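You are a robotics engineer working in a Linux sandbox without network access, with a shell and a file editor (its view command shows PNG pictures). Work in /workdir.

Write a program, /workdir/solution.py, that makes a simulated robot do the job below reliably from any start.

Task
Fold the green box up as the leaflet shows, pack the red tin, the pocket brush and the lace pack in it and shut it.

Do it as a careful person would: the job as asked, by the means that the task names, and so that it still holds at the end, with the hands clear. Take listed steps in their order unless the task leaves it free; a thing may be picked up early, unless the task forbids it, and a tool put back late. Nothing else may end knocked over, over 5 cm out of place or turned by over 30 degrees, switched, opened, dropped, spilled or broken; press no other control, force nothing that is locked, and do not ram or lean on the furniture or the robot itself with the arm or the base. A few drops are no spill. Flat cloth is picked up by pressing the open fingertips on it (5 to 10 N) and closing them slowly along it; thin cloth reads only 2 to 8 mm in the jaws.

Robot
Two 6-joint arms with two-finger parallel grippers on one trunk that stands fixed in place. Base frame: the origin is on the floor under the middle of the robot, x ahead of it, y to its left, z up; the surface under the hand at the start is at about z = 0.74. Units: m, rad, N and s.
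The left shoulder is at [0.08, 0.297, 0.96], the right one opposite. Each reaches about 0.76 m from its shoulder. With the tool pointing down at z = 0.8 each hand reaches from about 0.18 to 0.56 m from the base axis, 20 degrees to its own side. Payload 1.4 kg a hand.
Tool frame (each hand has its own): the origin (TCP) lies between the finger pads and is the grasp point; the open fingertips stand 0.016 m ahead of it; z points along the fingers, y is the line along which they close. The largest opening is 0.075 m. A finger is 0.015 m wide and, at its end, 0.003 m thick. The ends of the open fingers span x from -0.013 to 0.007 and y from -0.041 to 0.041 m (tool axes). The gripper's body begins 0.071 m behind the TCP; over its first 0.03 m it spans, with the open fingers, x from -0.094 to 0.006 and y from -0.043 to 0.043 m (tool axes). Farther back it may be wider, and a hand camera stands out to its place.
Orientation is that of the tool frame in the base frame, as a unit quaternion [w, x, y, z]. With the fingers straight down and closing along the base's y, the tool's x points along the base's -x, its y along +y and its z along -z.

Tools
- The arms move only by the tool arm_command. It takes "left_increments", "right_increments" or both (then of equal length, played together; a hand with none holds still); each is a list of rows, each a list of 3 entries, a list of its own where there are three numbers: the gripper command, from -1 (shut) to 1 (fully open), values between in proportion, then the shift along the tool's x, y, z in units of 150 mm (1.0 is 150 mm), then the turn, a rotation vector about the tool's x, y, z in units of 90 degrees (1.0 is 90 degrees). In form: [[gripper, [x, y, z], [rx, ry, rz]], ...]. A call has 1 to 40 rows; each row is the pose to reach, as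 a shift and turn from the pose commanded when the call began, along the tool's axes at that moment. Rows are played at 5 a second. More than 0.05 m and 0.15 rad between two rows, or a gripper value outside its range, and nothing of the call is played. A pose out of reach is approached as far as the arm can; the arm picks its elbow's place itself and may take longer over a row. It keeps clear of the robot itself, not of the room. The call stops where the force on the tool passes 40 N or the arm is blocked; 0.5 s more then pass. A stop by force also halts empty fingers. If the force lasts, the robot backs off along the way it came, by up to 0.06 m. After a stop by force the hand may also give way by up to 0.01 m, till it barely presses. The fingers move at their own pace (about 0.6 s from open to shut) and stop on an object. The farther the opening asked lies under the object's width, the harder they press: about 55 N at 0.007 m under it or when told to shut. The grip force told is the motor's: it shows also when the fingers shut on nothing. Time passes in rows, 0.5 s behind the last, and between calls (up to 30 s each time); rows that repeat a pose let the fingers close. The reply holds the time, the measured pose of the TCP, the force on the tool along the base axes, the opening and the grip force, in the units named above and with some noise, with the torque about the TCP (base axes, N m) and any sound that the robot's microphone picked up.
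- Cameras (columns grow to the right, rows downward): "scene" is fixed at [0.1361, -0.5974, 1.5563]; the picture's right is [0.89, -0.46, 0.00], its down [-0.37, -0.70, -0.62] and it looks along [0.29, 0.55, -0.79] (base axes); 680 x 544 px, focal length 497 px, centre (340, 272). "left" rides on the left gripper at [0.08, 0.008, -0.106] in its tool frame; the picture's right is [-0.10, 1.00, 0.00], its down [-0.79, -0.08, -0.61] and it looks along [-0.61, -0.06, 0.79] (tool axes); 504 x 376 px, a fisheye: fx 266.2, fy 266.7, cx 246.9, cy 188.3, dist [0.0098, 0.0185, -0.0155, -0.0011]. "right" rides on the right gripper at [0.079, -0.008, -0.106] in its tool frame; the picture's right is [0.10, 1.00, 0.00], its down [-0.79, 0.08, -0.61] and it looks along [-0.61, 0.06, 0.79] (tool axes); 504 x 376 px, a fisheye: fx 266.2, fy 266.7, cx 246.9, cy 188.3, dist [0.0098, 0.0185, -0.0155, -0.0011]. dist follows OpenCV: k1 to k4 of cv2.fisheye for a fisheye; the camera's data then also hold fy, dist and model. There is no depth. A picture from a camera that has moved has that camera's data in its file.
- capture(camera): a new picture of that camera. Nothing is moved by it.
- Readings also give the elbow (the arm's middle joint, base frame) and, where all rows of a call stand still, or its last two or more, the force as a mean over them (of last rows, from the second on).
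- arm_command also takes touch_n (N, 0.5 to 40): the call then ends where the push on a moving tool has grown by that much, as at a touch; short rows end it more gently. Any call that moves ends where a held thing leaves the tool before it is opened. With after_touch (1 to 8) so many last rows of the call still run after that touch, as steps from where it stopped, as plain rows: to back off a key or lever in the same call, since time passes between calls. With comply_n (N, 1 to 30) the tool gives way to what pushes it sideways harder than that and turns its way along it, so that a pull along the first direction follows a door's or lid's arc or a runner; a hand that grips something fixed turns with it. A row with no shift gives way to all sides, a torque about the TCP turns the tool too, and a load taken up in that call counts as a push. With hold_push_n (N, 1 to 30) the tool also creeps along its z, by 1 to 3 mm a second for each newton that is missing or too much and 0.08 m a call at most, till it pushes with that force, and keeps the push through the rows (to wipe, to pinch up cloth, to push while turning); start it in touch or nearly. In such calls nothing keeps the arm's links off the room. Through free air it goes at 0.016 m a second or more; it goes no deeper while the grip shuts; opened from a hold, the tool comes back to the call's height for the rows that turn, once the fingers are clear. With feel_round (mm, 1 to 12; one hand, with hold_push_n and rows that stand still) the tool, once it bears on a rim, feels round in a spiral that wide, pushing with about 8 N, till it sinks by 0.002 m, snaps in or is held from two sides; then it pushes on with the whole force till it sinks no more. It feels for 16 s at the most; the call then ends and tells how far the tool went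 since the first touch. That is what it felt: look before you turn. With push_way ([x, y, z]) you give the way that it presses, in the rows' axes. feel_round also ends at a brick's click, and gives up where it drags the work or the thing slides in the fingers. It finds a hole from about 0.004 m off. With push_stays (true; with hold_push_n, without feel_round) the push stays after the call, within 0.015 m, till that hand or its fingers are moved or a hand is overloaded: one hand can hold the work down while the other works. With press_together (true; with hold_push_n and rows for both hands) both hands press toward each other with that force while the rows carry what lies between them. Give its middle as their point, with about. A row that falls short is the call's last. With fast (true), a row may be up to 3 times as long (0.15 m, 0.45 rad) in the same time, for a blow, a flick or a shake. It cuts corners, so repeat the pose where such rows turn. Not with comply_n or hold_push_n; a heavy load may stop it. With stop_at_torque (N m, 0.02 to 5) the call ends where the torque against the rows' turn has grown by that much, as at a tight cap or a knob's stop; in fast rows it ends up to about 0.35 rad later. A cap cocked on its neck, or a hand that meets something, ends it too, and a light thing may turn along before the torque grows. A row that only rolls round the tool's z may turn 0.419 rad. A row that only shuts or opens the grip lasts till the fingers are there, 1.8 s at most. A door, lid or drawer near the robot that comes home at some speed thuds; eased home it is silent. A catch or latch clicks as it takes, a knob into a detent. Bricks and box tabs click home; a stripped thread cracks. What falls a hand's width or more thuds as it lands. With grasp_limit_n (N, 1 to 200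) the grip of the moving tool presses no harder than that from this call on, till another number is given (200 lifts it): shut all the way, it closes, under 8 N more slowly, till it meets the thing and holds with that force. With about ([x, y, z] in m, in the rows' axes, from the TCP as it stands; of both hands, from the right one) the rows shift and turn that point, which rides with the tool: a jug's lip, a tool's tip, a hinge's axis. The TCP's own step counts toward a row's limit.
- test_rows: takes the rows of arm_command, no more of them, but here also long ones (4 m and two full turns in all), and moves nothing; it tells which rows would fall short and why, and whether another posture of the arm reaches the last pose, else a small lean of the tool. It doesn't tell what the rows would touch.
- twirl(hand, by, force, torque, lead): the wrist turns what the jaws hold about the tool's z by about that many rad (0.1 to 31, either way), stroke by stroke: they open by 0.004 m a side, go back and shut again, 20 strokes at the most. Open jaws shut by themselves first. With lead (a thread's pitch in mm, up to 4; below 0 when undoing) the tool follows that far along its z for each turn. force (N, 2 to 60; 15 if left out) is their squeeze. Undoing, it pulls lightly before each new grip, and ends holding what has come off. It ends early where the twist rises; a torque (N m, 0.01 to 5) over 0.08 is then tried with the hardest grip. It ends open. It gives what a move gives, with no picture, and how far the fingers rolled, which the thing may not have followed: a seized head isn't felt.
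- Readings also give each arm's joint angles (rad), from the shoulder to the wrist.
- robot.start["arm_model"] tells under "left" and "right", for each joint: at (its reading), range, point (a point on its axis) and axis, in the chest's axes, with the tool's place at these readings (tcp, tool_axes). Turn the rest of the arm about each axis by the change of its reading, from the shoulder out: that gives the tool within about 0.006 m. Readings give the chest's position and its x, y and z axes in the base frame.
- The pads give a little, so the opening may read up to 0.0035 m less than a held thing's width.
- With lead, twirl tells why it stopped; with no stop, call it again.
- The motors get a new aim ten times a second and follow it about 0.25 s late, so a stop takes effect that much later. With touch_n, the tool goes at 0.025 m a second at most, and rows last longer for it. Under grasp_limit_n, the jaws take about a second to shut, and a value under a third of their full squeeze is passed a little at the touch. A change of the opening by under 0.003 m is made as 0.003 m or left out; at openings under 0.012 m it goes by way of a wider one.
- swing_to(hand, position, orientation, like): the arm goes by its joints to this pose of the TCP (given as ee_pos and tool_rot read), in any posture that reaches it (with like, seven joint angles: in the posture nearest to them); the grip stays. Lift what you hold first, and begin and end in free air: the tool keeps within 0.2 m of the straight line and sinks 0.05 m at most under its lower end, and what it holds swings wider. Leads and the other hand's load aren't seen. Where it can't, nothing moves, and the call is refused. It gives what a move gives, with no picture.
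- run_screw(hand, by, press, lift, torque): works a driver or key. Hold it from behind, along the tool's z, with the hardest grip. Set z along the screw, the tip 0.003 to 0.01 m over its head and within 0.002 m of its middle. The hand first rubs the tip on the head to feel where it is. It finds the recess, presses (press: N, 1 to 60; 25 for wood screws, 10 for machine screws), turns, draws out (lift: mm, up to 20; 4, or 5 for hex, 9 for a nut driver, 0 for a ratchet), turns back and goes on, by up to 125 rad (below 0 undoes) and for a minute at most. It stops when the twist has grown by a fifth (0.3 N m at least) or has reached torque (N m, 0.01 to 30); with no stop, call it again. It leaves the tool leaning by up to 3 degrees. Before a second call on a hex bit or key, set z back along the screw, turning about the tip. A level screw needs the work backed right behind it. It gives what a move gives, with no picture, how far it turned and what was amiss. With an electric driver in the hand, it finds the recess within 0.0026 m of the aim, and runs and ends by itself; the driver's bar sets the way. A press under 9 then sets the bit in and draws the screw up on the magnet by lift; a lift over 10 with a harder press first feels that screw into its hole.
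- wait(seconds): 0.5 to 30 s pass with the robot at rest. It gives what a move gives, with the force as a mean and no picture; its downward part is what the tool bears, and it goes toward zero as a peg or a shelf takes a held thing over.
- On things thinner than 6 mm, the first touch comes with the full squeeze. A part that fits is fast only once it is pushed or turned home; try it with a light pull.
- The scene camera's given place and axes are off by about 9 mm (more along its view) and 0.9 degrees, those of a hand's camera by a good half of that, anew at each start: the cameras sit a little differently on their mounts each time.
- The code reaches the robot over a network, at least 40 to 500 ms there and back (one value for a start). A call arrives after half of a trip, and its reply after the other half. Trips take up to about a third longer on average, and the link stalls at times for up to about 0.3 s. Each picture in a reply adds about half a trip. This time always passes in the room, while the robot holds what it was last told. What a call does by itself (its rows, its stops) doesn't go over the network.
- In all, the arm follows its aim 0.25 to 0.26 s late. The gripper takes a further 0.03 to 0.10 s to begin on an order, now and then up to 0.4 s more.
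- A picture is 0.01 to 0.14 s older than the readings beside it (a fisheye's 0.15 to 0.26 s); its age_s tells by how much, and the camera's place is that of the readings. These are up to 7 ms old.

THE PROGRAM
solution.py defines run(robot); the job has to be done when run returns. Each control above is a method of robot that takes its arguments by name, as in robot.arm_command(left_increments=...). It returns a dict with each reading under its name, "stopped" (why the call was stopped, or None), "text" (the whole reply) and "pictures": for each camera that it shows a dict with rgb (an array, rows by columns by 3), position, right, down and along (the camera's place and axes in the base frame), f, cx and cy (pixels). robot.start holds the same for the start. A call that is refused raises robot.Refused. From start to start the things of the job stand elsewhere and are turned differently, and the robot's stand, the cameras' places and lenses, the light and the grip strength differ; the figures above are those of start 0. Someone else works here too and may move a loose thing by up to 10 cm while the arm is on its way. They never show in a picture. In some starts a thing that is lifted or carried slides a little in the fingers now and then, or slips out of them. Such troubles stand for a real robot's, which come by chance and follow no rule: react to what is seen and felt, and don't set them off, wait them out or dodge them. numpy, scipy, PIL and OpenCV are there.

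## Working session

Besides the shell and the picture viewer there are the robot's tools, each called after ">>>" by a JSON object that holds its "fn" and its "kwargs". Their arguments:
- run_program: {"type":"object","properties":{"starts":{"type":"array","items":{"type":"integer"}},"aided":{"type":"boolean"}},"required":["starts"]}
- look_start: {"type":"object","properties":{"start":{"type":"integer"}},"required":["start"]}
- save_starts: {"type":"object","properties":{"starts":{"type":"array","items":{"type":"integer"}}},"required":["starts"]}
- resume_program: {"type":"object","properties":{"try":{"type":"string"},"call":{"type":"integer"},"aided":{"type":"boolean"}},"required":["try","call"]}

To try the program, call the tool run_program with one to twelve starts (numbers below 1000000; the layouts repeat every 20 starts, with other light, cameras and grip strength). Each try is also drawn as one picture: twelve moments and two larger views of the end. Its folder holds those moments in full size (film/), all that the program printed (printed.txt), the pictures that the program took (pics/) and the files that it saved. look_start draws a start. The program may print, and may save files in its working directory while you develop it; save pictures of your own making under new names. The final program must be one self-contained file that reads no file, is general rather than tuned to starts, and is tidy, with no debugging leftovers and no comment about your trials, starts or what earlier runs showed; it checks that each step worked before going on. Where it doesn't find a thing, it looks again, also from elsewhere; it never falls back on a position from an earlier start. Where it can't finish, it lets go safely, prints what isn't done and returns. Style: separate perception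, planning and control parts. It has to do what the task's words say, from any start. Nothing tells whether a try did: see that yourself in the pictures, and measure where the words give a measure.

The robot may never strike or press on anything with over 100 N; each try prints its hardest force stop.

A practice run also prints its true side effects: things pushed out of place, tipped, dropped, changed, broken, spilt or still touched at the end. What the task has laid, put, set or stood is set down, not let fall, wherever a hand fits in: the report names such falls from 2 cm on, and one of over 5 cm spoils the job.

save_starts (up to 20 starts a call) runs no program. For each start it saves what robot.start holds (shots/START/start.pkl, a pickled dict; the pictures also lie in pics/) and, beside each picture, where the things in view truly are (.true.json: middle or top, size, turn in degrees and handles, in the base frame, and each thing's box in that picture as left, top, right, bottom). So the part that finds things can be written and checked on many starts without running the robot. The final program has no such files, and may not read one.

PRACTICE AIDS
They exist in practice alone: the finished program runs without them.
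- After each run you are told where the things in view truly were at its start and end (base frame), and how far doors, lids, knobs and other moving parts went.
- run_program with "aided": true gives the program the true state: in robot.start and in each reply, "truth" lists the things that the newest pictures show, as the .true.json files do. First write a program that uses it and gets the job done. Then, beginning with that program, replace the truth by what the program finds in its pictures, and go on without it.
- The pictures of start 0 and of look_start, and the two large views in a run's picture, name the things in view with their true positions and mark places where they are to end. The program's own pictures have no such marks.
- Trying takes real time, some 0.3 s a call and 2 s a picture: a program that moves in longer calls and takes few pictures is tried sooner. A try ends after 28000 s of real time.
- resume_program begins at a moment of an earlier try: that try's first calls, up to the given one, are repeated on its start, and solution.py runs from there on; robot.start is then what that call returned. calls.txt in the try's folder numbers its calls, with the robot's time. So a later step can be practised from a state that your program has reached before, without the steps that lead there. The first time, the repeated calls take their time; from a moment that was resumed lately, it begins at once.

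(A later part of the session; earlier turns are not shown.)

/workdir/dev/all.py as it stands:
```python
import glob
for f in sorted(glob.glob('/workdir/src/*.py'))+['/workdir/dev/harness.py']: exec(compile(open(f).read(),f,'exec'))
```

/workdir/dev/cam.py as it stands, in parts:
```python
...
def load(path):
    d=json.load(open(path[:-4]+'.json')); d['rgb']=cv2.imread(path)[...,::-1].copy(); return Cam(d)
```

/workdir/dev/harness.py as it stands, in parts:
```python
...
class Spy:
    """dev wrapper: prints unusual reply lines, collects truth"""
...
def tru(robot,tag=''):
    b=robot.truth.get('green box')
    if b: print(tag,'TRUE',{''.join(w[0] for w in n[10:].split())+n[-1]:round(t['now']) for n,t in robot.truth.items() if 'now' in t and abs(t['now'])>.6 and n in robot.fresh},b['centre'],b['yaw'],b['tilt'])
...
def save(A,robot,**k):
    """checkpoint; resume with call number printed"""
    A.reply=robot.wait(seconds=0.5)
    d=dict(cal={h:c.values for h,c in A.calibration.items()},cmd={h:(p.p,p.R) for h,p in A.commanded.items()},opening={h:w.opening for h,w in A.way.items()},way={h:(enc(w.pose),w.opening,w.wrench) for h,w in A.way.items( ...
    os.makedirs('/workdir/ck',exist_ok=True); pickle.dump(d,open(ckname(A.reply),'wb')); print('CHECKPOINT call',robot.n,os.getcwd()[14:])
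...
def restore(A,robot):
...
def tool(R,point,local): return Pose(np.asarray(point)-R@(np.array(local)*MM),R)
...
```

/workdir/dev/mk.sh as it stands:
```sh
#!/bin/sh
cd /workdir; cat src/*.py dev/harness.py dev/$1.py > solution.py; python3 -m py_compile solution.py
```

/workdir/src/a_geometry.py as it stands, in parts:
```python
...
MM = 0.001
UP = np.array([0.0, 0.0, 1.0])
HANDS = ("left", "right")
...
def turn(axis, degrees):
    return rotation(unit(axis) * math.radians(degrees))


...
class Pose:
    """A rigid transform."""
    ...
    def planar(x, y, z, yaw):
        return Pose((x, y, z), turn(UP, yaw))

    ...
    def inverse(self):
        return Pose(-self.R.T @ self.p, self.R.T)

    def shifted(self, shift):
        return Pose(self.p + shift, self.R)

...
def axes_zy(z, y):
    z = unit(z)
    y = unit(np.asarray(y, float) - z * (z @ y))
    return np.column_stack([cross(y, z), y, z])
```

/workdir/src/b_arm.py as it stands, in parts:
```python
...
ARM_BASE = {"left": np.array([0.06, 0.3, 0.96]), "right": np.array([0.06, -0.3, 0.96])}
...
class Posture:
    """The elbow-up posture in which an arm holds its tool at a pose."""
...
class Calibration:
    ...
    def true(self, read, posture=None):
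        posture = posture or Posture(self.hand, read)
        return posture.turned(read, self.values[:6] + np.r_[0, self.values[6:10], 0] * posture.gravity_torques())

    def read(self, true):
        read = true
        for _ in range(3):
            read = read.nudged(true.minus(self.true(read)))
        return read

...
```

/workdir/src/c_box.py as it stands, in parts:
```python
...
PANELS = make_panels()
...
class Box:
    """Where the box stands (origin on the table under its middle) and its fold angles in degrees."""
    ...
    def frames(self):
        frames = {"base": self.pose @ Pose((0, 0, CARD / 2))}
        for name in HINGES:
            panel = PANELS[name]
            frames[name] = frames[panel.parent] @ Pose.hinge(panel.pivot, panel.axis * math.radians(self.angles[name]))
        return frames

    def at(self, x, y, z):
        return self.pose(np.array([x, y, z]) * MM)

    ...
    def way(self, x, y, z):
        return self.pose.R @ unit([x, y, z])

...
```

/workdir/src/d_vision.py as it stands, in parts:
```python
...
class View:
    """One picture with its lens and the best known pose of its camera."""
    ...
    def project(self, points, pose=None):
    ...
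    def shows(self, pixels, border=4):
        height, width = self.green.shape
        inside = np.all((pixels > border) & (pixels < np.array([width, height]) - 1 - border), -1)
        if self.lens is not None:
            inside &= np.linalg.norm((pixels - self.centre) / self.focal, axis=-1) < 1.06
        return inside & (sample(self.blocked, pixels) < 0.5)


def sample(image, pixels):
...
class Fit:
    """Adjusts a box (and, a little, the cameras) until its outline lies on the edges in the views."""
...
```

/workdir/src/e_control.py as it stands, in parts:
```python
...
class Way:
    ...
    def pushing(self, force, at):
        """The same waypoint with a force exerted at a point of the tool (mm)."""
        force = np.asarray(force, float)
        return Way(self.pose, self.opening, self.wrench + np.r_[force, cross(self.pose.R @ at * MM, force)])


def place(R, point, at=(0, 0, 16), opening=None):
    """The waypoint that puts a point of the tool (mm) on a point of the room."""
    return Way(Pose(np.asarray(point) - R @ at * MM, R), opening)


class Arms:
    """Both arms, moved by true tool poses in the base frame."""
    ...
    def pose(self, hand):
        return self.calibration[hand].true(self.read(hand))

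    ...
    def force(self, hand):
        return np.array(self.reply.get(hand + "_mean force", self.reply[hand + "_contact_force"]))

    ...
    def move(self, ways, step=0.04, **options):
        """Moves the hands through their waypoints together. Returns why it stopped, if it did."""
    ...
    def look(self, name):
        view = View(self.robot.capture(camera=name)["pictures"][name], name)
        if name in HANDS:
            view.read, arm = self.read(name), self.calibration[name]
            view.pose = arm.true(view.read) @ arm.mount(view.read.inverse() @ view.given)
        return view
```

>>> {"fn": "resume_program", "kwargs": {"try": "005_start14", "call": 29, "aided": true}}

```text
start 14: the program ran to its end; ended at 182 s after 54 calls; force stops 0; side effects: none; picture: runs/013_start14/film.png
truly, at the start (base frame, m): green box middle [0.362, -0.159, 0.741], turned 175.0 degrees; red tin middle [0.261, 0.217, 0.757], turned -117.0 degrees; green box inside top [0.362, -0.161, 0.743], turned 175.0 degrees; pocket brush middle [0.337, 0.178, 0.758], turned -117.0 degrees; lace pack middle [0.408, 0.142, 0.756], turned -117.0 degrees; goods board middle [0.328, 0.183, 0.744], turned -117.0 degrees; green box right side middle [0.242, -0.148, 0.741], turned to -0.0 degrees (shut 90.0, open 0.0); green box right front ear middle [0.252, -0.041, 0.741], turned to -0.0 degrees (shut 90.0, open 0.0); green box front wall middle [0.373, -0.049, 0.741], turned to -0.0 degrees (shut 90.0, open 0.0); green box right back ear middle [0.232, -0.255, 0.741], turned to 0.0 degrees (shut 90.0, open 0.0); green box back wall middle [0.352, -0.269, 0.741], turned to -0.0 degrees (shut 90.0, open 0.0); green box wall top middle [0.376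, -0.017, 0.741], turned to -0.0 degrees (shut 90.0, open 0.0); green box inner wall middle [0.379, 0.015, 0.741], turned to -0.0 degrees (shut 90.0, open 0.0); green box left side middle [0.482, -0.171, 0.741], turned to 0.0 degrees (shut 90.0, open 0.0); green box left front ear middle [0.492, -0.063, 0.741], turned to -0.0 degrees (shut 90.0, open 0.0); green box left back ear middle [0.472, -0.278, 0.741], turned to 0.0 degrees (shut 90.0, open 0.0)
truly, at the end (base frame, m): green box middle [0.351, -0.155, 0.741], turned 176.0 degrees; red tin middle [0.261, 0.217, 0.757], turned -117.0 degrees; green box inside top [0.351, -0.157, 0.743], turned 176.0 degrees; pocket brush middle [0.337, 0.178, 0.758], turned -117.0 degrees; lace pack middle [0.408, 0.142, 0.756], turned -117.0 degrees; green box left side middle [0.456, -0.163, 0.767], turned to 62.0 degrees (shut 90.0, open 0.0); green box left back ear middle [0.448, -0.27, 0.767], turned to 0.0 degrees (shut 90.0, open 0.0); green box left front ear middle [0.463, -0.055, 0.767], turned to 0.0 degrees (shut 90.0, open 0.0); green box back wall middle [0.343, -0.266, 0.742], turned to 0.0 degrees (shut 90.0, open 0.0); green box front wall middle [0.359, -0.045, 0.742], turned to 0.0 degrees (shut 90.0, open 0.0); green box wall top middle [0.361, -0.013, 0.742], turned to 0.0 degrees (shut 90.0, open 0.0); green box inner wall middle [0.363, 0.019, 0.742], turned to 0.0 degrees (shut 90.0, open 0.0); green box left lid wing middle [0.444, -0.382, 0.742], turned to 0.0 degrees (shut 90.0, open 0.0); green box right side middle [0.231, -0.147, 0.742], turned to 0.3 degrees (shut 90.0, open 0.0); green box lid middle [0.335, -0.371, 0.742], turned to -0.0 degrees (shut 90.0, open 0.0); green box right back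 ear middle [0.223, -0.254, 0.742], turned to 0.0 degrees (shut 90.0, open 0.0)
truly, parts that move: green box right side turns from 90 (shut) to 0 (open) degrees: -0 at the start, -0 to 0.3 on the way, 0.3 at the end; green box right front ear turns from 90 (shut) to 0 (open) degrees: -0 at the start, -0 to -0 on the way, -0 at the end; green box front wall turns from 90 (shut) to 0 (open) degrees: -0 at the start, -0 to 0.1 on the way, 0 at the end; green box right back ear turns from 90 (shut) to 0 (open) degrees: 0 at the start, 0 to 0 on the way, 0 at the end; green box back wall turns from 90 (shut) to 0 (open) degrees: -0 at the start, -0 to -0 on the way, 0 at the end; green box wall top turns from 90 (shut) to 0 (open) degrees: -0 at the start, -0 to -0 on the way, 0 at the end; green box inner wall turns from 90 (shut) to 0 (open) degrees: -0 at the start, -0 to -0 on the way, 0 at the end; green box left side turns from 90 (shut) to 0 (open) degrees: 0 at the start, 0 to 119.2 on the way, 62 at the end
[-2.4 -0.5 20.1]  TRUE {'lse': 23} [0.364, -0.159, 0.741] 174.0 0
rocked in [-91.2   4.1   1.6] out [-111.4    4.    17.9] 0.026 0.1 [ 0.4  1.4 15.3]  TRUE {'lse': 6} [0.363, -0.159, 0.741] 175.0 0
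let go in [-82.3   3.3   8.7] out [-154.4    3.2    9.2] 0.0721 0.0 [5.8 3.6 1.6]  TRUE {'lse': 6} [0.36, -0.159, 0.742] 175.0 0
later in [-82.3   3.3   8.7] out [-154.4    3.2    9.2] 0.0721 0.0 [5.8 3.6 1.6]  TRUE {'lse': 6} [0.36, -0.159, 0.742] 175.0 0
CHECKPOINT call 45 013_start14
squeezed in [-90.    0.9   0.7] out [-146.3    0.7   -1.5] 0.0563 9.9 [-2.2 -1.2 20.1]  TRUE {'lse': 7} [0.361, -0.159, 0.741] 175.0 0
half in [-88.    0.5   1.6] out [-140.2    0.2   19.1] 0.055 11.9 [-2.2 -0.9 21.1]  TRUE {'lse': 29} [0.361, -0.159, 0.741] 175.0 0
rocked in [-85.4   3.    1.1] out [-126.6    2.9   36.1] 0.054 14.9 [-0.3 -0.3 19.1]  TRUE {'lse': 51} [0.361, -0.159, 0.741] 175.0 0
let go in [-82.4   2.7   9.1] out [-153.     2.7    9.7] 0.0706 0.1 [4.9 2.6 0.5]  TRUE {'lse': 26} [0.36, -0.159, 0.742] 176.0 0
squeezed in [-89.8   0.3   0.5] out [-141.3   -0.    -1.8] 0.0516 14.7 [-1.2 -1.3 20.9]  TRUE {'lse': 21} [0.36, -0.159, 0.742] 176.0 0
half in [-85.2   0.2   1.1] out [-133.7   -0.1   17.4] 0.0512 13.1 [-2.4 -1.  20.1]  TRUE {'lse': 43} [0.36, -0.159, 0.741] 176.0 0
rocked in [-83.3   2.4   0.8] out [-121.9    2.3   33.3] 0.0504 8.3 [ 0.6 -1.7 19. ]  TRUE {'lse': 66} [0.36, -0.159, 0.741] 176.0 0
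let go in [-83.3   2.5  10.3] out [-148.3    2.4   10.7] 0.065 0.1 [ 0.8 -0.9  0.8]  TRUE {'lse': 36} [0.358, -0.159, 0.742] 176.0 0
  ! 71 arm_command stopped in row 4 (right hand): the held thing left the tool; the commanded pose is now the measured one
closed in [-83.3   6.    8.5] out [-87.    6.    8.4] 0.0037 3.5 [ 0.2 -0.9  0.1]  TRUE {'lse': 85} [0.355, -0.158, 0.742] 175.0 0
bend 0 in [-84.3   6.2   6.7] out [-86.4   6.2   6.7] 0.0021 56.5 [-3.8 -3.1  4.2]  TRUE {'lse': 88} [0.355, -0.158, 0.741] 175.0 0
bend 15 in [-82.3   5.5   6.5] out [-84.4   5.5   7. ] 0.0021 56.2 [-0.4  0.3  8.9]  TRUE {'lse': 103} [0.355, -0.158, 0.741] 175.0 0
bend 30 in [-85.1   5.1   6. ] out [-86.9   5.1   7.1] 0.0021 55.9 [ 0.9 -1.7  9.5]  TRUE {'lse': 119} [0.36, -0.157, 0.741] 175.0 0
free in [-61.7   1.1   6.3] out [-122.1    1.1    7.1] 0.0604 0.1 [-2.4 -1.8 -0.6]  TRUE {'lse': 62} [0.351, -0.155, 0.741] 176.0 0
later in [-61.7   1.1   6.3] out [-122.1    1.1    7.1] 0.0604 0.1 [-2.4 -1.8 -0.6]  TRUE {'lse': 62} [0.351, -0.155, 0.741] 176.0 0
CHECKPOINT call 83 013_start14
```

```bash
cd /workdir; head -c 700 runs/013_start14/printed.txt; ls runs/013_start14/pics/*.png | tail -8; cat dev/mont.py
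```

```text
squeezed in [-90.5   2.6   0.6] out [-148.7    2.5   -1.7] 0.0583 13.5 [-1.1 -1.  20.7]  TRUE {'lse': 1} [0.364, -0.159, 0.741] 174.0 0
half in [-88.5   2.6   1.8] out [-142.8    2.7   20.7] 0.0574 8.2 [-2.4 -0.5 20.1]  TRUE {'lse': 23} [0.364, -0.159, 0.741] 174.0 0
rocked in [-91.2   4.1   1.6] out [-111.4    4.    17.9] 0.026 0.1 [ 0.4  1.4 15.3]  TRUE {'lse': 6} [0.363, -0.159, 0.741] 175.0 0
let go in [-82.3   3.3   8.7] out [-154.4    3.2    9.2] 0.0721 0.0 [5.8 3.6 1.6]  TRUE {'lse': 6} [0.36, -0.159, 0.742] 175.0 0
later in [-82.3   3.3   8.7] out [-154.4    3.2    9.2] 0.0721 0.0 [5.8 3.6 1.6]  TRUE {'lse': 6} [0.36, -0.159, 0.742] 175.0 0
CHECKPOINT call 45 013_start14
squeezed in runs/013_start14/pics/085_right.png
runs/013_start14/pics/090_right.png
runs/013_start14/pics/093_right.png
runs/013_start14/pics/095_right.png
runs/013_start14/pics/098_right.png
runs/013_start14/pics/100_right.png
runs/013_start14/pics/102_right.png
runs/013_start14/pics/105_right.png
import sys,cv2,numpy as np
out=sys.argv[1]; cols=int(sys.argv[2]); w=int(sys.argv[3]); fs=sys.argv[4:]
ims=[]
for f in fs:
    im=cv2.imread(f); im=cv2.resize(im,(w,int(w*0.78)),interpolation=cv2.INTER_AREA if w<im.shape[1] else cv2.INTER_CUBIC)
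    cv2.putText(im,f.split('/')[-1][:-4],(4,16),0,0.5,(0,255,255),1); ims.append(im)
while len(ims)%cols: ims.append(ims[0]*0)
cv2.imwrite(out,np.vstack([np.hstack(ims[i:i+cols]) for i in range(0,len(ims),cols)]))
```

View /workdir/runs/013_start14/film.png

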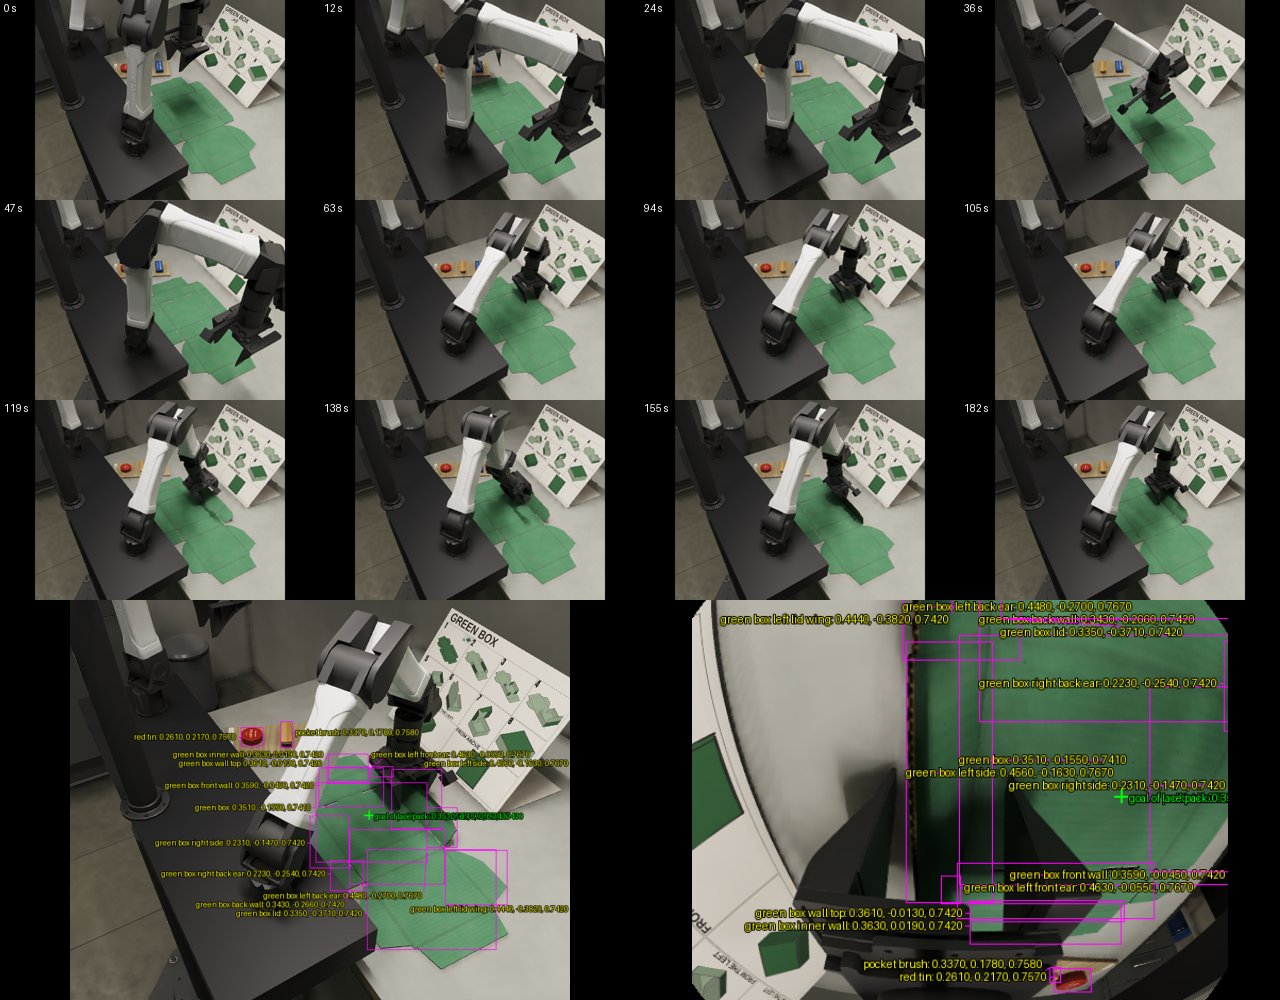

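```bash
cd /workdir
cat >> dev/harness.py <<'E'
def refit(A,box,hands,hinges,sl=.01):
    f=Fit([A.look(h) for h in hands],box,sl,hinges); return f
def tang(robot,n): return robot.truth['green box '+n]['now']
E
cat > dev/x1.py <<'E'
def run(robot):
    robot=Spy(robot); A=Arms(robot); S=restore(A,robot)
    box=S['box']; h='right'; s=-1
    box=Box(box.pose.shifted([-.011,.004,0]))
    R0=max([axes_zy(-UP,box.way(k,0,0)) for k in(1,-1)],key=lambda R:Posture(h,tool(R,box.at(s*120,0,0),(0,0,16))).margin)
    def sh(tag): 
        I=box.pose.inverse(); print(tag,I.R@A.force(h),I.R@A.reply['right_torque']*100,end=' '); A.look(h); tru(robot)
    def C(t,g,d=22,f=0): return place(turn(box.way(0,-s,0),t-90)@R0,box.at(s*91.5,0,1.5),(-3,0,16+d),g*MM).pushing(-UP*f,(0,0,16))
    th=62
    for top,hold in((90,0),(90,20),(120,0),(120,20),(140,0),(155,0)):
        A.move({h:[C(th,40),C(th,0)]},step=.01)
        A.move({h:[C(top,0,f=3)]},step=.008); sh(f'at {top}')
        if hold: robot.wait(seconds=hold); sh('held')
        A.move({h:[C(th+5,0),C(th+5,40)]},step=.008); sh('free'); th=tang(robot,'left side')
    save(A,robot,**S|dict(box=box))
E
dev/mk.sh x1
```

```text
(no output)
```

>>> {"fn": "resume_program", "kwargs": {"try": "013_start14", "call": 83, "aided": true}}

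```text
start 14: the program ran to its end; ended at 277 s after 35 calls; force stops 0; side effects: none; picture: runs/014_start14/film.png
truly, at the start (base frame, m): green box middle [0.362, -0.159, 0.741], turned 175.0 degrees; red tin middle [0.261, 0.217, 0.757], turned -117.0 degrees; green box inside top [0.362, -0.161, 0.743], turned 175.0 degrees; pocket brush middle [0.337, 0.178, 0.758], turned -117.0 degrees; lace pack middle [0.408, 0.142, 0.756], turned -117.0 degrees; goods board middle [0.328, 0.183, 0.744], turned -117.0 degrees; green box right side middle [0.242, -0.148, 0.741], turned to -0.0 degrees (shut 90.0, open 0.0); green box right front ear middle [0.252, -0.041, 0.741], turned to -0.0 degrees (shut 90.0, open 0.0); green box front wall middle [0.373, -0.049, 0.741], turned to -0.0 degrees (shut 90.0, open 0.0); green box right back ear middle [0.232, -0.255, 0.741], turned to 0.0 degrees (shut 90.0, open 0.0); green box back wall middle [0.352, -0.269, 0.741], turned to -0.0 degrees (shut 90.0, open 0.0); green box wall top middle [0.376, -0.017, 0.741], turned to -0.0 degrees (shut 90.0, open 0.0); green box inner wall middle [0.379, 0.015, 0.741], turned to -0.0 degrees (shut 90.0, open 0.0); green box left side middle [0.482, -0.171, 0.741], turned to 0.0 degrees (shut 90.0, open 0.0); green box left front ear middle [0.492, -0.063, 0.741], turned to -0.0 degrees (shut 90.0, open 0.0); green box left back ear middle [0.472, -0.278, 0.741], turned to 0.0 degrees (shut 90.0, open 0.0)
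truly, at the end (base frame, m): green box middle [0.356, -0.147, 0.742], turned 174.0 degrees; red tin middle [0.261, 0.217, 0.757], turned -117.0 degrees; green box inside top [0.356, -0.148, 0.743], turned 174.0 degrees; pocket brush middle [0.337, 0.178, 0.758], turned -117.0 degrees; lace pack middle [0.408, 0.142, 0.756], turned -117.0 degrees; green box left side middle [0.449, -0.156, 0.771], turned to 86.4 degrees (shut 90.0, open 0.0); green box left back ear middle [0.453, -0.261, 0.77], turned to -28.6 degrees (shut 90.0, open 0.0); green box left front ear middle [0.473, -0.054, 0.77], turned to -28.6 degrees (shut 90.0, open 0.0); green box back wall middle [0.345, -0.257, 0.742], turned to -0.0 degrees (shut 90.0, open 0.0); green box front wall middle [0.367, -0.036, 0.742], turned to 0.5 degrees (shut 90.0, open 0.0); green box wall top middle [0.37, -0.004, 0.742], turned to 0.0 degrees (shut 90.0, open 0.0); green box inner wall middle [0.373, 0.028, 0.742], turned to 0.0 degrees (shut 90.0, open 0.0); green box left lid wing middle [0.443, -0.376, 0.742], turned to 0.0 degrees (shut 90.0, open 0.0); green box right side middle [0.236, -0.135, 0.742], turned to 1.2 degrees (shut 90.0, open 0.0); green box lid middle [0.335, -0.362, 0.741], turned to 0.0 degrees (shut 90.0, open 0.0); green box right back ear middle [0.225, -0.242, 0.742], turned to 0.3 degrees (shut 90.0, open 0.0)
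truly, parts that move: green box right side turns from 90 (shut) to 0 (open) degrees: -0 at the start, -0 to 4.4 on the way, 1.2 at the end; green box right front ear turns from 90 (shut) to 0 (open) degrees: -0 at the start, -0 to -0 on the way, -0 at the end; green box front wall turns from 90 (shut) to 0 (open) degrees: -0 at the start, -0 to 0.8 on the way, 0.5 at the end; green box right back ear turns from 90 (shut) to 0 (open) degrees: 0 at the start, 0 to 0.3 on the way, 0.3 at the end; green box back wall turns from 90 (shut) to 0 (open) degrees: -0 at the start, -0.3 to 1.4 on the way, -0 at the end; green box wall top turns from 90 (shut) to 0 (open) degrees: -0 at the start, -0 to -0 on the way, 0 at the end; green box inner wall turns from 90 (shut) to 0 (open) degrees: -0 at the start, -0 to -0 on the way, 0 at the end; green box left side turns from 90 (shut) to 0 (open) degrees: 0 at the start, 0 to 153.6 on the way, 86.4 at the end
nearest ck /workdir/ck/182.4_0.249_0.398_0.979_0.454_-0.168_0.763.pkl
  ! 84 arm_command right hand out of reach, approached as far as the arm can: row 5 (row 5: joint 4 at its end (1 is at the shoulder); short by 0.004 m and 0.105 rad)
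at 90 [-4.7 -1.4  5.1] [-28.3 -24.2   9. ]  TRUE {'lse': 95} [0.352, -0.155, 0.741] 174.0 0
free [1.9 0.6 0. ] [-1.1  0.9  4. ]  TRUE {'lse': 62} [0.356, -0.151, 0.742] 175.0 0
at 90 [-2.5 -2.1  6.3] [ 10.2 -16.3  -2. ]  TRUE {'lse': 96} [0.356, -0.152, 0.741] 174.0 0
held [-2.5 -2.1  6.3] [ 10.2 -16.3  -2. ]  TRUE {'lse': 96} [0.356, -0.152, 0.741] 174.0 0
free [ 0.7  0.2 -1. ] [2.5 7.2 2. ]  TRUE {'lse': 62} [0.356, -0.15, 0.742] 175.0 0
at 120 [2.9 4.3 9.3] [-21.  -14.6  32. ]  TRUE {'lse': 126} [0.355, -0.152, 0.741] 174.0 0
free [2.7 1.1 0.8] [ 1.6  5.1 -2. ]  TRUE {'lse': 68} [0.357, -0.151, 0.742] 174.0 0
at 120 [-3.1 -0.9  1.8] [ 26.  -13.1  12. ]  TRUE {'lse': 126} [0.353, -0.153, 0.741] 175.0 0
held [-3.1 -0.9  1.8] [ 26.  -13.1  12. ]  TRUE {'lse': 126} [0.353, -0.153, 0.741] 175.0 0
free [1.  0.8 0. ] [ 1.7  4.1 -2. ]  TRUE {'lse': 75} [0.355, -0.15, 0.742] 174.0 0
at 140 [-2.1 -1.5  8.5] [  14.3 -112.2  -22. ]  TRUE {'lse': 142, 'lfer': -9, 'lber': -9} [0.351, -0.149, 0.742] 176.0 0
free [ 1.3 -0.3  0.4] [-2.4  5.8 -1. ]  TRUE {'lse': 80, 'lfer': -1, 'lber': -1} [0.354, -0.146, 0.742] 174.0 0
at 155 [ 1.8  7.1 23.8] [ -87.1 -367.4   87. ]  TRUE {'rse': 4, 'fwl': 1, 'bwl': 1, 'lse': 154, 'lfer': -46, 'lber': -46} [0.359, -0.146, 0.749] 175.0 4
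free [0.7 0.7 0.9] [0.3 9.  0. ]  TRUE {'rse': 1, 'lse': 86, 'lfer': -29, 'lber': -29} [0.356, -0.147, 0.742] 174.0 0
CHECKPOINT call 118 014_start14
```

```bash
cd /workdir
cat > dev/lay.py <<'E'
exec(open('/workdir/dev/all.py').read())
import json
ims=[]
for n in range(20):
    st=pickle.load(open(f'/workdir/shots/{n}/start.pkl','rb'))
    T={}
    for c in('left','right','scene'):
        for t in json.load(open(f'/workdir/shots/{n}/pics/000_{c}.true.json')): T[t['name']]=t
    v=View(st['pictures']['scene'],'scene')
    k=280; X,Y=np.meshgrid(1.0-np.arange(280)/k,0.55-np.arange(360)/k,indexing='ij')
    uv=v.project(np.stack([X,Y,0*X+.74],-1)); im=sample(v.rgb,uv)[...,::-1].copy(); im[~v.shows(uv)]=0
    px=lambda p:(int((0.55-p[1])*k),int((1-p[0])*k))
    b=T.get('green box')
    if b:
        box=Box(Pose.planar(*b['centre'][:2],.74,b['yaw']))
        for nm,f in box.frames().items(): cv2.polylines(im,[np.array([px(f([*q,0])) for q in PANELS[nm].outline])],True,(0,255,255),1)
    g=T.get('goods board')
    if g:
        P=Pose.planar(*g['centre'],g['yaw']); cv2.polylines(im,[np.array([px(P([a*g['size'][0]/2,c*g['size'][1]/2,0])) for a,c in((1,1),(1,-1),(-1,-1),(-1,1))])],True,(0,0,255),1)
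    for h in HANDS: cv2.circle(im,px(ARM_BASE[h]),int(.53*k),(255,0,0),1)
    cv2.putText(im,str(n),(4,20),0,.7,(0,255,255),2); ims.append(im)
cv2.imwrite('/workdir/v/lay.png',np.vstack([np.hstack(ims[i:i+5]) for i in range(0,20,5)]))
E
python3 dev/lay.py
cat > dev/x1.py <<'E'
def run(robot):
    robot=Spy(robot); A=Arms(robot); S=restore(A,robot)
    box=S['box']; h='right'; s=-1
    box=Box(box.pose.shifted([-.008,.006,0]))
    R0=max([axes_zy(-UP,box.way(k,0,0)) for k in(1,-1)],key=lambda R:Posture(h,tool(R,box.at(s*120,0,0),(0,0,16))).margin)
    def sh(tag): 
        I=box.pose.inverse(); print(tag,end=' '); A.look(h); print(tang(robot,'left side'),end='; ')
    def C(t,g,d=22,f=0): return place(turn(box.way(0,-s,0),t-90)@R0,box.at(s*91.5,0,1.5),(-3,0,16+d),g*MM).pushing(-UP*f,(0,0,16))
    th=70
    for top,hold in((128,0),(128,0),(128,0),(128,10),(128,30),(128,90)):
        A.move({h:[C(th,40),C(th,0)]},step=.01)
        A.move({h:[C(top,0,f=3)]},step=.013)
        if hold: sh(f'at')
        for i in range(0,hold,30): robot.wait(seconds=min(hold,30))
        if hold: sh('held')
        A.move({h:[C(th+5,0),C(th+5,40)]},step=.013); sh('free'); th=tang(robot,'left side'); print()
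E
dev/mk.sh x1
```

```text
Traceback (most recent call last):
  File "/workdir/dev/lay.py", line 8, in <module>
    for t in json.load(open(f'/workdir/shots/{n}/pics/000_{c}.true.json')): T[t['name']]=t
                                                                              ~^^^^^^^^
TypeError: string indices must be integers, not 'str'
```

View /workdir/v/lay.png

```text
The path /workdir/v/lay.png does not exist. Please provide a valid path.
```

>>> {"fn": "resume_program", "kwargs": {"try": "013_start14", "call": 83, "aided": true}}

```text
start 14: the program ran to its end; ended at 360 s after 35 calls; force stops 0; side effects: none; picture: runs/015_start14/film.png
truly, at the start (base frame, m): green box middle [0.362, -0.159, 0.741], turned 175.0 degrees; red tin middle [0.261, 0.217, 0.757], turned -117.0 degrees; green box inside top [0.362, -0.161, 0.743], turned 175.0 degrees; pocket brush middle [0.337, 0.178, 0.758], turned -117.0 degrees; lace pack middle [0.408, 0.142, 0.756], turned -117.0 degrees; goods board middle [0.328, 0.183, 0.744], turned -117.0 degrees; green box right side middle [0.242, -0.148, 0.741], turned to -0.0 degrees (shut 90.0, open 0.0); green box right front ear middle [0.252, -0.041, 0.741], turned to -0.0 degrees (shut 90.0, open 0.0); green box front wall middle [0.373, -0.049, 0.741], turned to -0.0 degrees (shut 90.0, open 0.0); green box right back ear middle [0.232, -0.255, 0.741], turned to 0.0 degrees (shut 90.0, open 0.0); green box back wall middle [0.352, -0.269, 0.741], turned to -0.0 degrees (shut 90.0, open 0.0); green box wall top middle [0.376, -0.017, 0.741], turned to -0.0 degrees (shut 90.0, open 0.0); green box inner wall middle [0.379, 0.015, 0.741], turned to -0.0 degrees (shut 90.0,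 open 0.0); green box left side middle [0.482, -0.171, 0.741], turned to 0.0 degrees (shut 90.0, open 0.0); green box left front ear middle [0.492, -0.063, 0.741], turned to -0.0 degrees (shut 90.0, open 0.0); green box left back ear middle [0.472, -0.278, 0.741], turned to 0.0 degrees (shut 90.0, open 0.0)
truly, at the end (base frame, m): green box middle [0.357, -0.151, 0.742], turned 174.0 degrees; red tin middle [0.261, 0.217, 0.757], turned -117.0 degrees; green box inside top [0.357, -0.153, 0.743], turned 174.0 degrees; pocket brush middle [0.337, 0.178, 0.758], turned -117.0 degrees; lace pack middle [0.408, 0.142, 0.756], turned -117.0 degrees; green box left side middle [0.455, -0.161, 0.77], turned to 76.8 degrees (shut 90.0, open 0.0); green box left back ear middle [0.444, -0.268, 0.77], turned to 0.0 degrees (shut 90.0, open 0.0); green box left front ear middle [0.465, -0.054, 0.77], turned to 0.0 degrees (shut 90.0, open 0.0); green box back wall middle [0.346, -0.261, 0.741], turned to -0.0 degrees (shut 90.0, open 0.0); green box front wall middle [0.368, -0.041, 0.742], turned to 0.0 degrees (shut 90.0, open 0.0); green box wall top middle [0.371, -0.008, 0.742], turned to 0.0 degrees (shut 90.0, open 0.0); green box inner wall middle [0.374, 0.023, 0.742], turned to 0.0 degrees (shut 90.0, open 0.0); green box right side middle [0.237, -0.139, 0.742], turned to 0.2 degrees (shut 90.0, open 0.0); green box left lid wing middle [0.444, -0.38, 0.742], turned to 0.0 degrees (shut 90.0, open 0.0); green box lid middle [0.335, -0.366, 0.741], turned to 0.0 degrees (shut 90.0, open 0.0); green box right back ear middle [0.226, -0.246, 0.742], turned to 0.1 degrees (shut 90.0, open 0.0)
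truly, parts that move: green box right side turns from 90 (shut) to 0 (open) degrees: -0 at the start, -0 to 0.3 on the way, 0.2 at the end; green box right front ear turns from 90 (shut) to 0 (open) degrees: -0 at the start, -0 to 0.3 on the way, 0.2 at the end; green box front wall turns from 90 (shut) to 0 (open) degrees: -0 at the start, -0 to 0.3 on the way, 0 at the end; green box right back ear turns from 90 (shut) to 0 (open) degrees: 0 at the start, 0 to 0.1 on the way, 0.1 at the end; green box back wall turns from 90 (shut) to 0 (open) degrees: -0 at the start, -0.5 to -0 on the way, -0 at the end; green box wall top turns from 90 (shut) to 0 (open) degrees: -0 at the start, -0 to -0 on the way, 0 at the end; green box inner wall turns from 90 (shut) to 0 (open) degrees: -0 at the start, -0 to -0 on the way, 0 at the end; green box left side turns from 90 (shut) to 0 (open) degrees: 0 at the start, 0 to 129.9 on the way, 76.8 at the end
nearest ck /workdir/ck/182.4_0.249_0.398_0.979_0.454_-0.168_0.763.pkl
free 66.8; 
free 70.2; 
free 72.0; 
at 129.7; held 129.7; free 76.8; 
at 129.6; held 129.6; free 76.8; 
at 129.4; held 129.4; free 76.8;
```

```bash
cd /workdir
sed -i "s/for t in json.load(open(f'\/workdir\/shots\/{n}\/pics\/000_{c}.true.json')): T\[t\['name'\]\]=t/T|={t['name']:t for t in json.load(open(f'\/workdir\/shots\/{n}\/pics\/000_{c}.true.json')) if isinstance(t,dict)}/" dev/lay.py; python3 dev/lay.py
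```

```text
(no output)
```

View /workdir/v/lay.png

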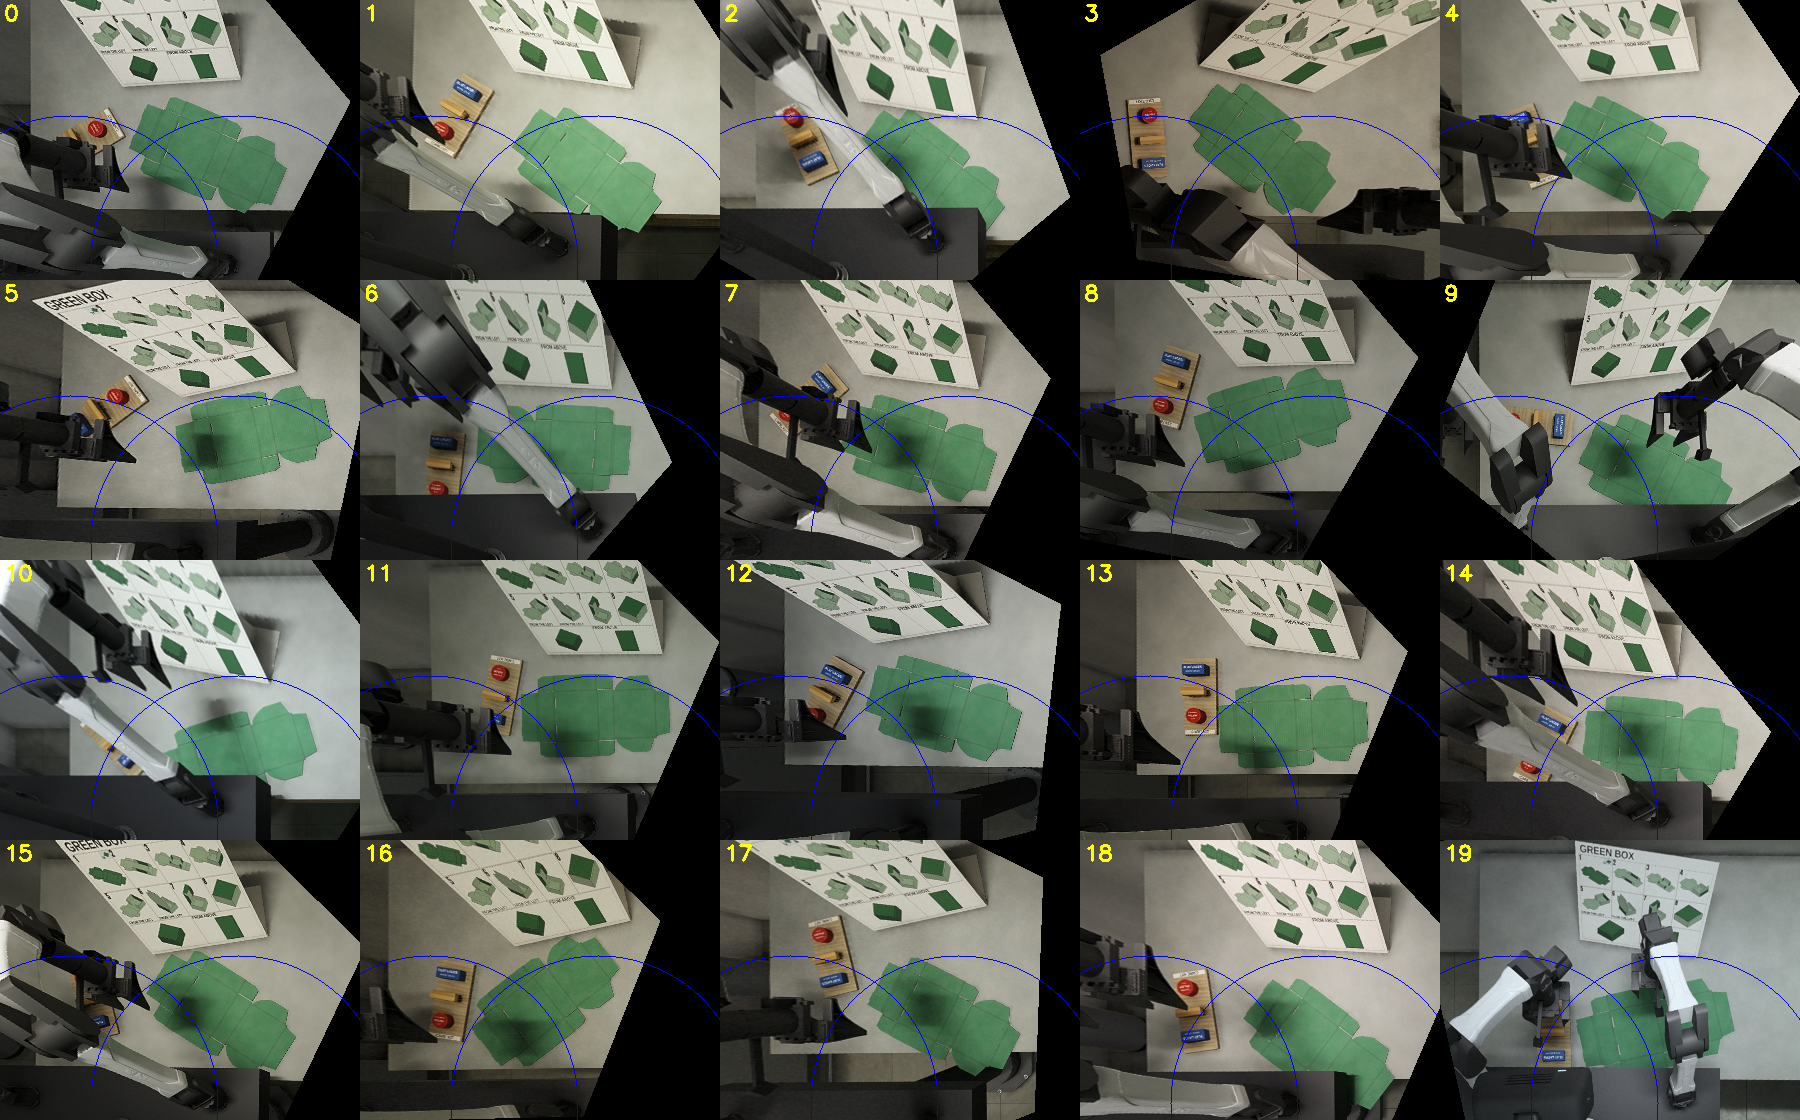

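```bash
cd /workdir
ls runs/014_start14/pics/*.png | tail -3; ls runs/014_start14/film; python3 dev/mont.py v/m.png 2 800 $(ls runs/014_start14/pics/*.png | tail -2)
```

```text
runs/014_start14/pics/142_right.png
runs/014_start14/pics/145_right.png
runs/014_start14/pics/147_right.png
00_48s.png
01_63s.png
02_75s.png
03_94s.png
04_105s.png
05_119s.png
06_138s.png
07_155s.png
08_191s.png
09_214s.png
10_252s.png
11_277s.png
```

View /workdir/v/m.png

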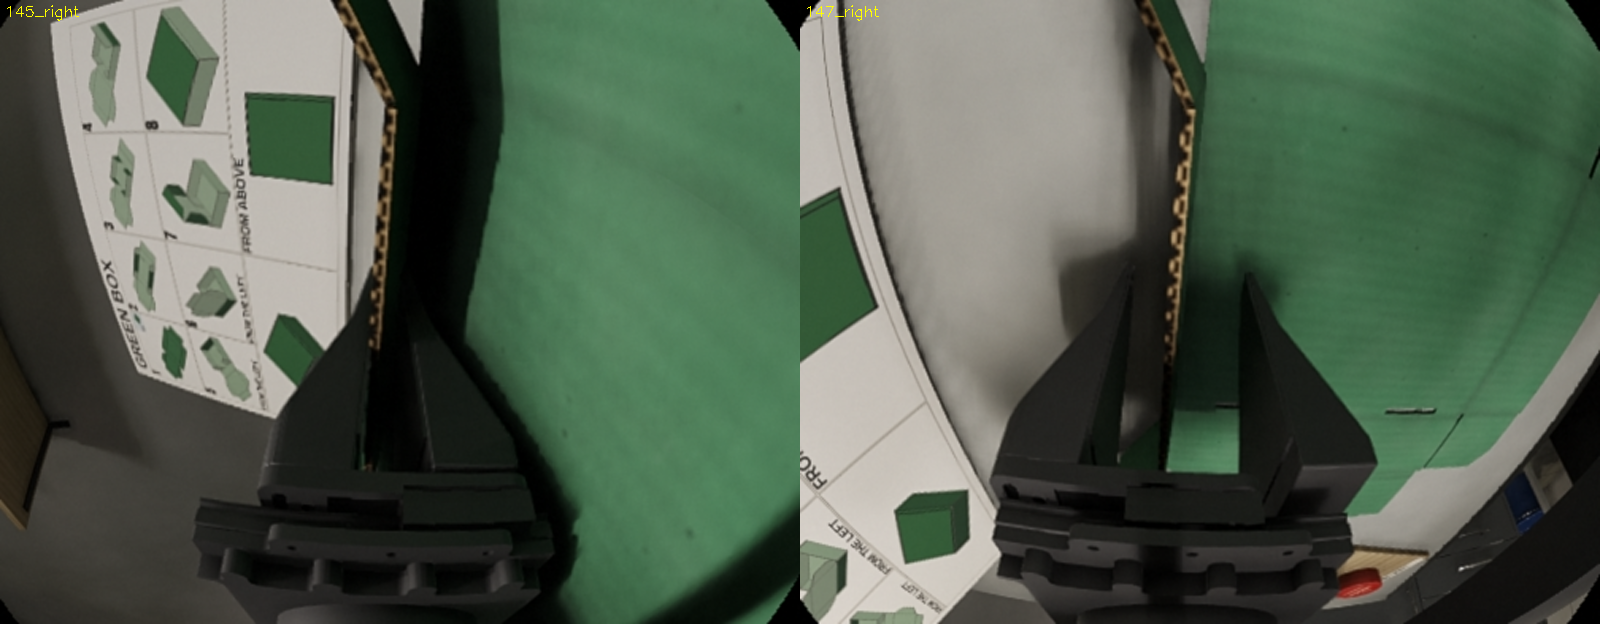

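```bash
cd /workdir; grep -h -o "stopped in row[^;]*;[^\"]*\|[a-z]* hand out of reach.*\|.*short by.*" runs/*/printed.txt | cut -c1-260 | sort | uniq | head -12; sed -n 1,4p runs/014_start14/calls.txt | cut -c1-300; python3 - <<'E'
import pickle
st=pickle.load(open('/workdir/shots/14/start.pkl','rb'))
print(st.keys()); print(st['text'][:900]); print(st['arm_model']['right'] if 'arm_model' in st else '')
E
```

```text
  ! 84 arm_command right hand out of reach, approached as far as the arm can: row 5 (row 5: joint 4 at its end (1 is at the shoulder); short by 0.004 m and 0.105 rad)
stopped in row 2 (right hand): the force on the tool changed by as much as was asked; the commanded pose now lies on the row's line, as far along as the tool got
stopped in row 2 (right hand): the force on the tool passed its limit at 45 N (the readings are from after the stop); the commanded pose is now the measured one
stopped in row 4 (left hand): the force on the tool changed by as much as was asked; the commanded pose now lies on the row's line, as far along as the tool got
stopped in row 4 (right hand): the held thing left the tool; the commanded pose is now the measured one
stopped in row 7 (right hand): the force on the tool passed its limit at 40 N (the readings are from after the stop); the commanded pose is now the measured one
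1 3.9 s arm_command
2 6.4 s arm_command
3 6.6 s capture
4 10.1 s arm_command
dict_keys(['stopped', 'text', 'time_s', 'left_ee_pos', 'left_tool_rot', 'left_contact_force', 'left_torque', 'left_finger_gap', 'left_finger_force', 'left_joint angles', 'left_elbow', 'right_ee_pos', 'right_tool_rot', 'right_contact_force', 'right_torque', 'right_finger_gap', 'right_finger_force', 'right_joint angles', 'right_elbow', 'chest position', 'chest axes', 'pictures', 'arm_model'])
time_s: 0.0
left_ee_pos: [0.3477, 0.1921, 0.9734]
left_tool_rot: [0.005, -0.001, 1.0, 0.001]
left_contact_force: [-0.7, 0.2, -0.1]
left_torque: [-0.01, 0.03, 0.0]
left_finger_gap: 0.075
left_finger_force: 0.0
left_joint angles: [0.318, 0.284, 0.0, 1.524, 1.323, 1.574, 0.318]
left_elbow: [0.1489, 0.271, 1.2127]
right_ee_pos: [0.3004, -0.1469, 0.9958]
right_tool_rot: [0.0, 0.002, 1.0, 0.004]
right_contact_force: [0.3, 0.3, 0.1]
right_torque: [0.01, -0.01, 0.01]
right_finger_gap: 0.075
right_finger_force: 0.1
right_joint angles: [0.49, 0.192, 0.0, 1.553, 1.393, 1.566, 0.494]
right_elbow: [0.122, -0.267, 1.2193]
chest position: [0.0, 0.0001, 0.96]
chest axes: [[1.0, 0.0, 0.0], [0.0, 1.0, 0.0], [0.0, 0.0, 1.0]]
{'at': [0.49044, 0.19146, 0.0, 1.55299, 1.3933, 1.56469, 0.49306], 'range': [[-2.58309, 3.01942], [-1.53589, 2.05949], [0.0, 0.0], [0.03491, 3.05433], [-1.53589, 1.53589], [0.03491, 3.10669], [-2.05949, 2.05949]], 'point': [[0.06, -0.3, -0.0409], [0.0776, -0.2906, 0.0], [0.0776, -0.2906, 0.0], [0.1219, -0.2669, 0.2592], [0.344, -0.1484, 0.2759], [0.3791, -0.1297, 0.2021], [0.3442, -0.148, 0.1666]], 'axis': [[0.0, 0.0, 1.0], [-0.471, 0.8822, 0.0], [0.0, 0.0, 0.0], [-0.471, 0.8822, 0.0], [-0.471, 0.8822, 0.0], [-0.8822, -0.471, -0.0038], [0.0005, 0.0071, -1.0]], 'slides': [False, False, False, False, False, False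, False], 'tcp': [0.3003, -0.147, 0.0356], 'tool_axes': [[-1.0, 0.0027, -0.0005], [0.0027, 1.0, 0.0071], [0.0005, 0.0071, -1.0]]}
```

```bash
cd /workdir; python3 - <<'E'
import cv2,numpy as np
a=cv2.imread('runs/014_start14/film/11_277s.png'); print(a.shape)
b=cv2.imread('shots/9/pics/000_scene.png'); c=cv2.imread('shots/3/pics/000_scene.png')
f=lambda im:np.clip((im/255.)**.55*255,0,255).astype(np.uint8)
cv2.imwrite('v/m.png',np.hstack([f(b),f(c)]))
E
```

```text
(400, 640, 3)
```

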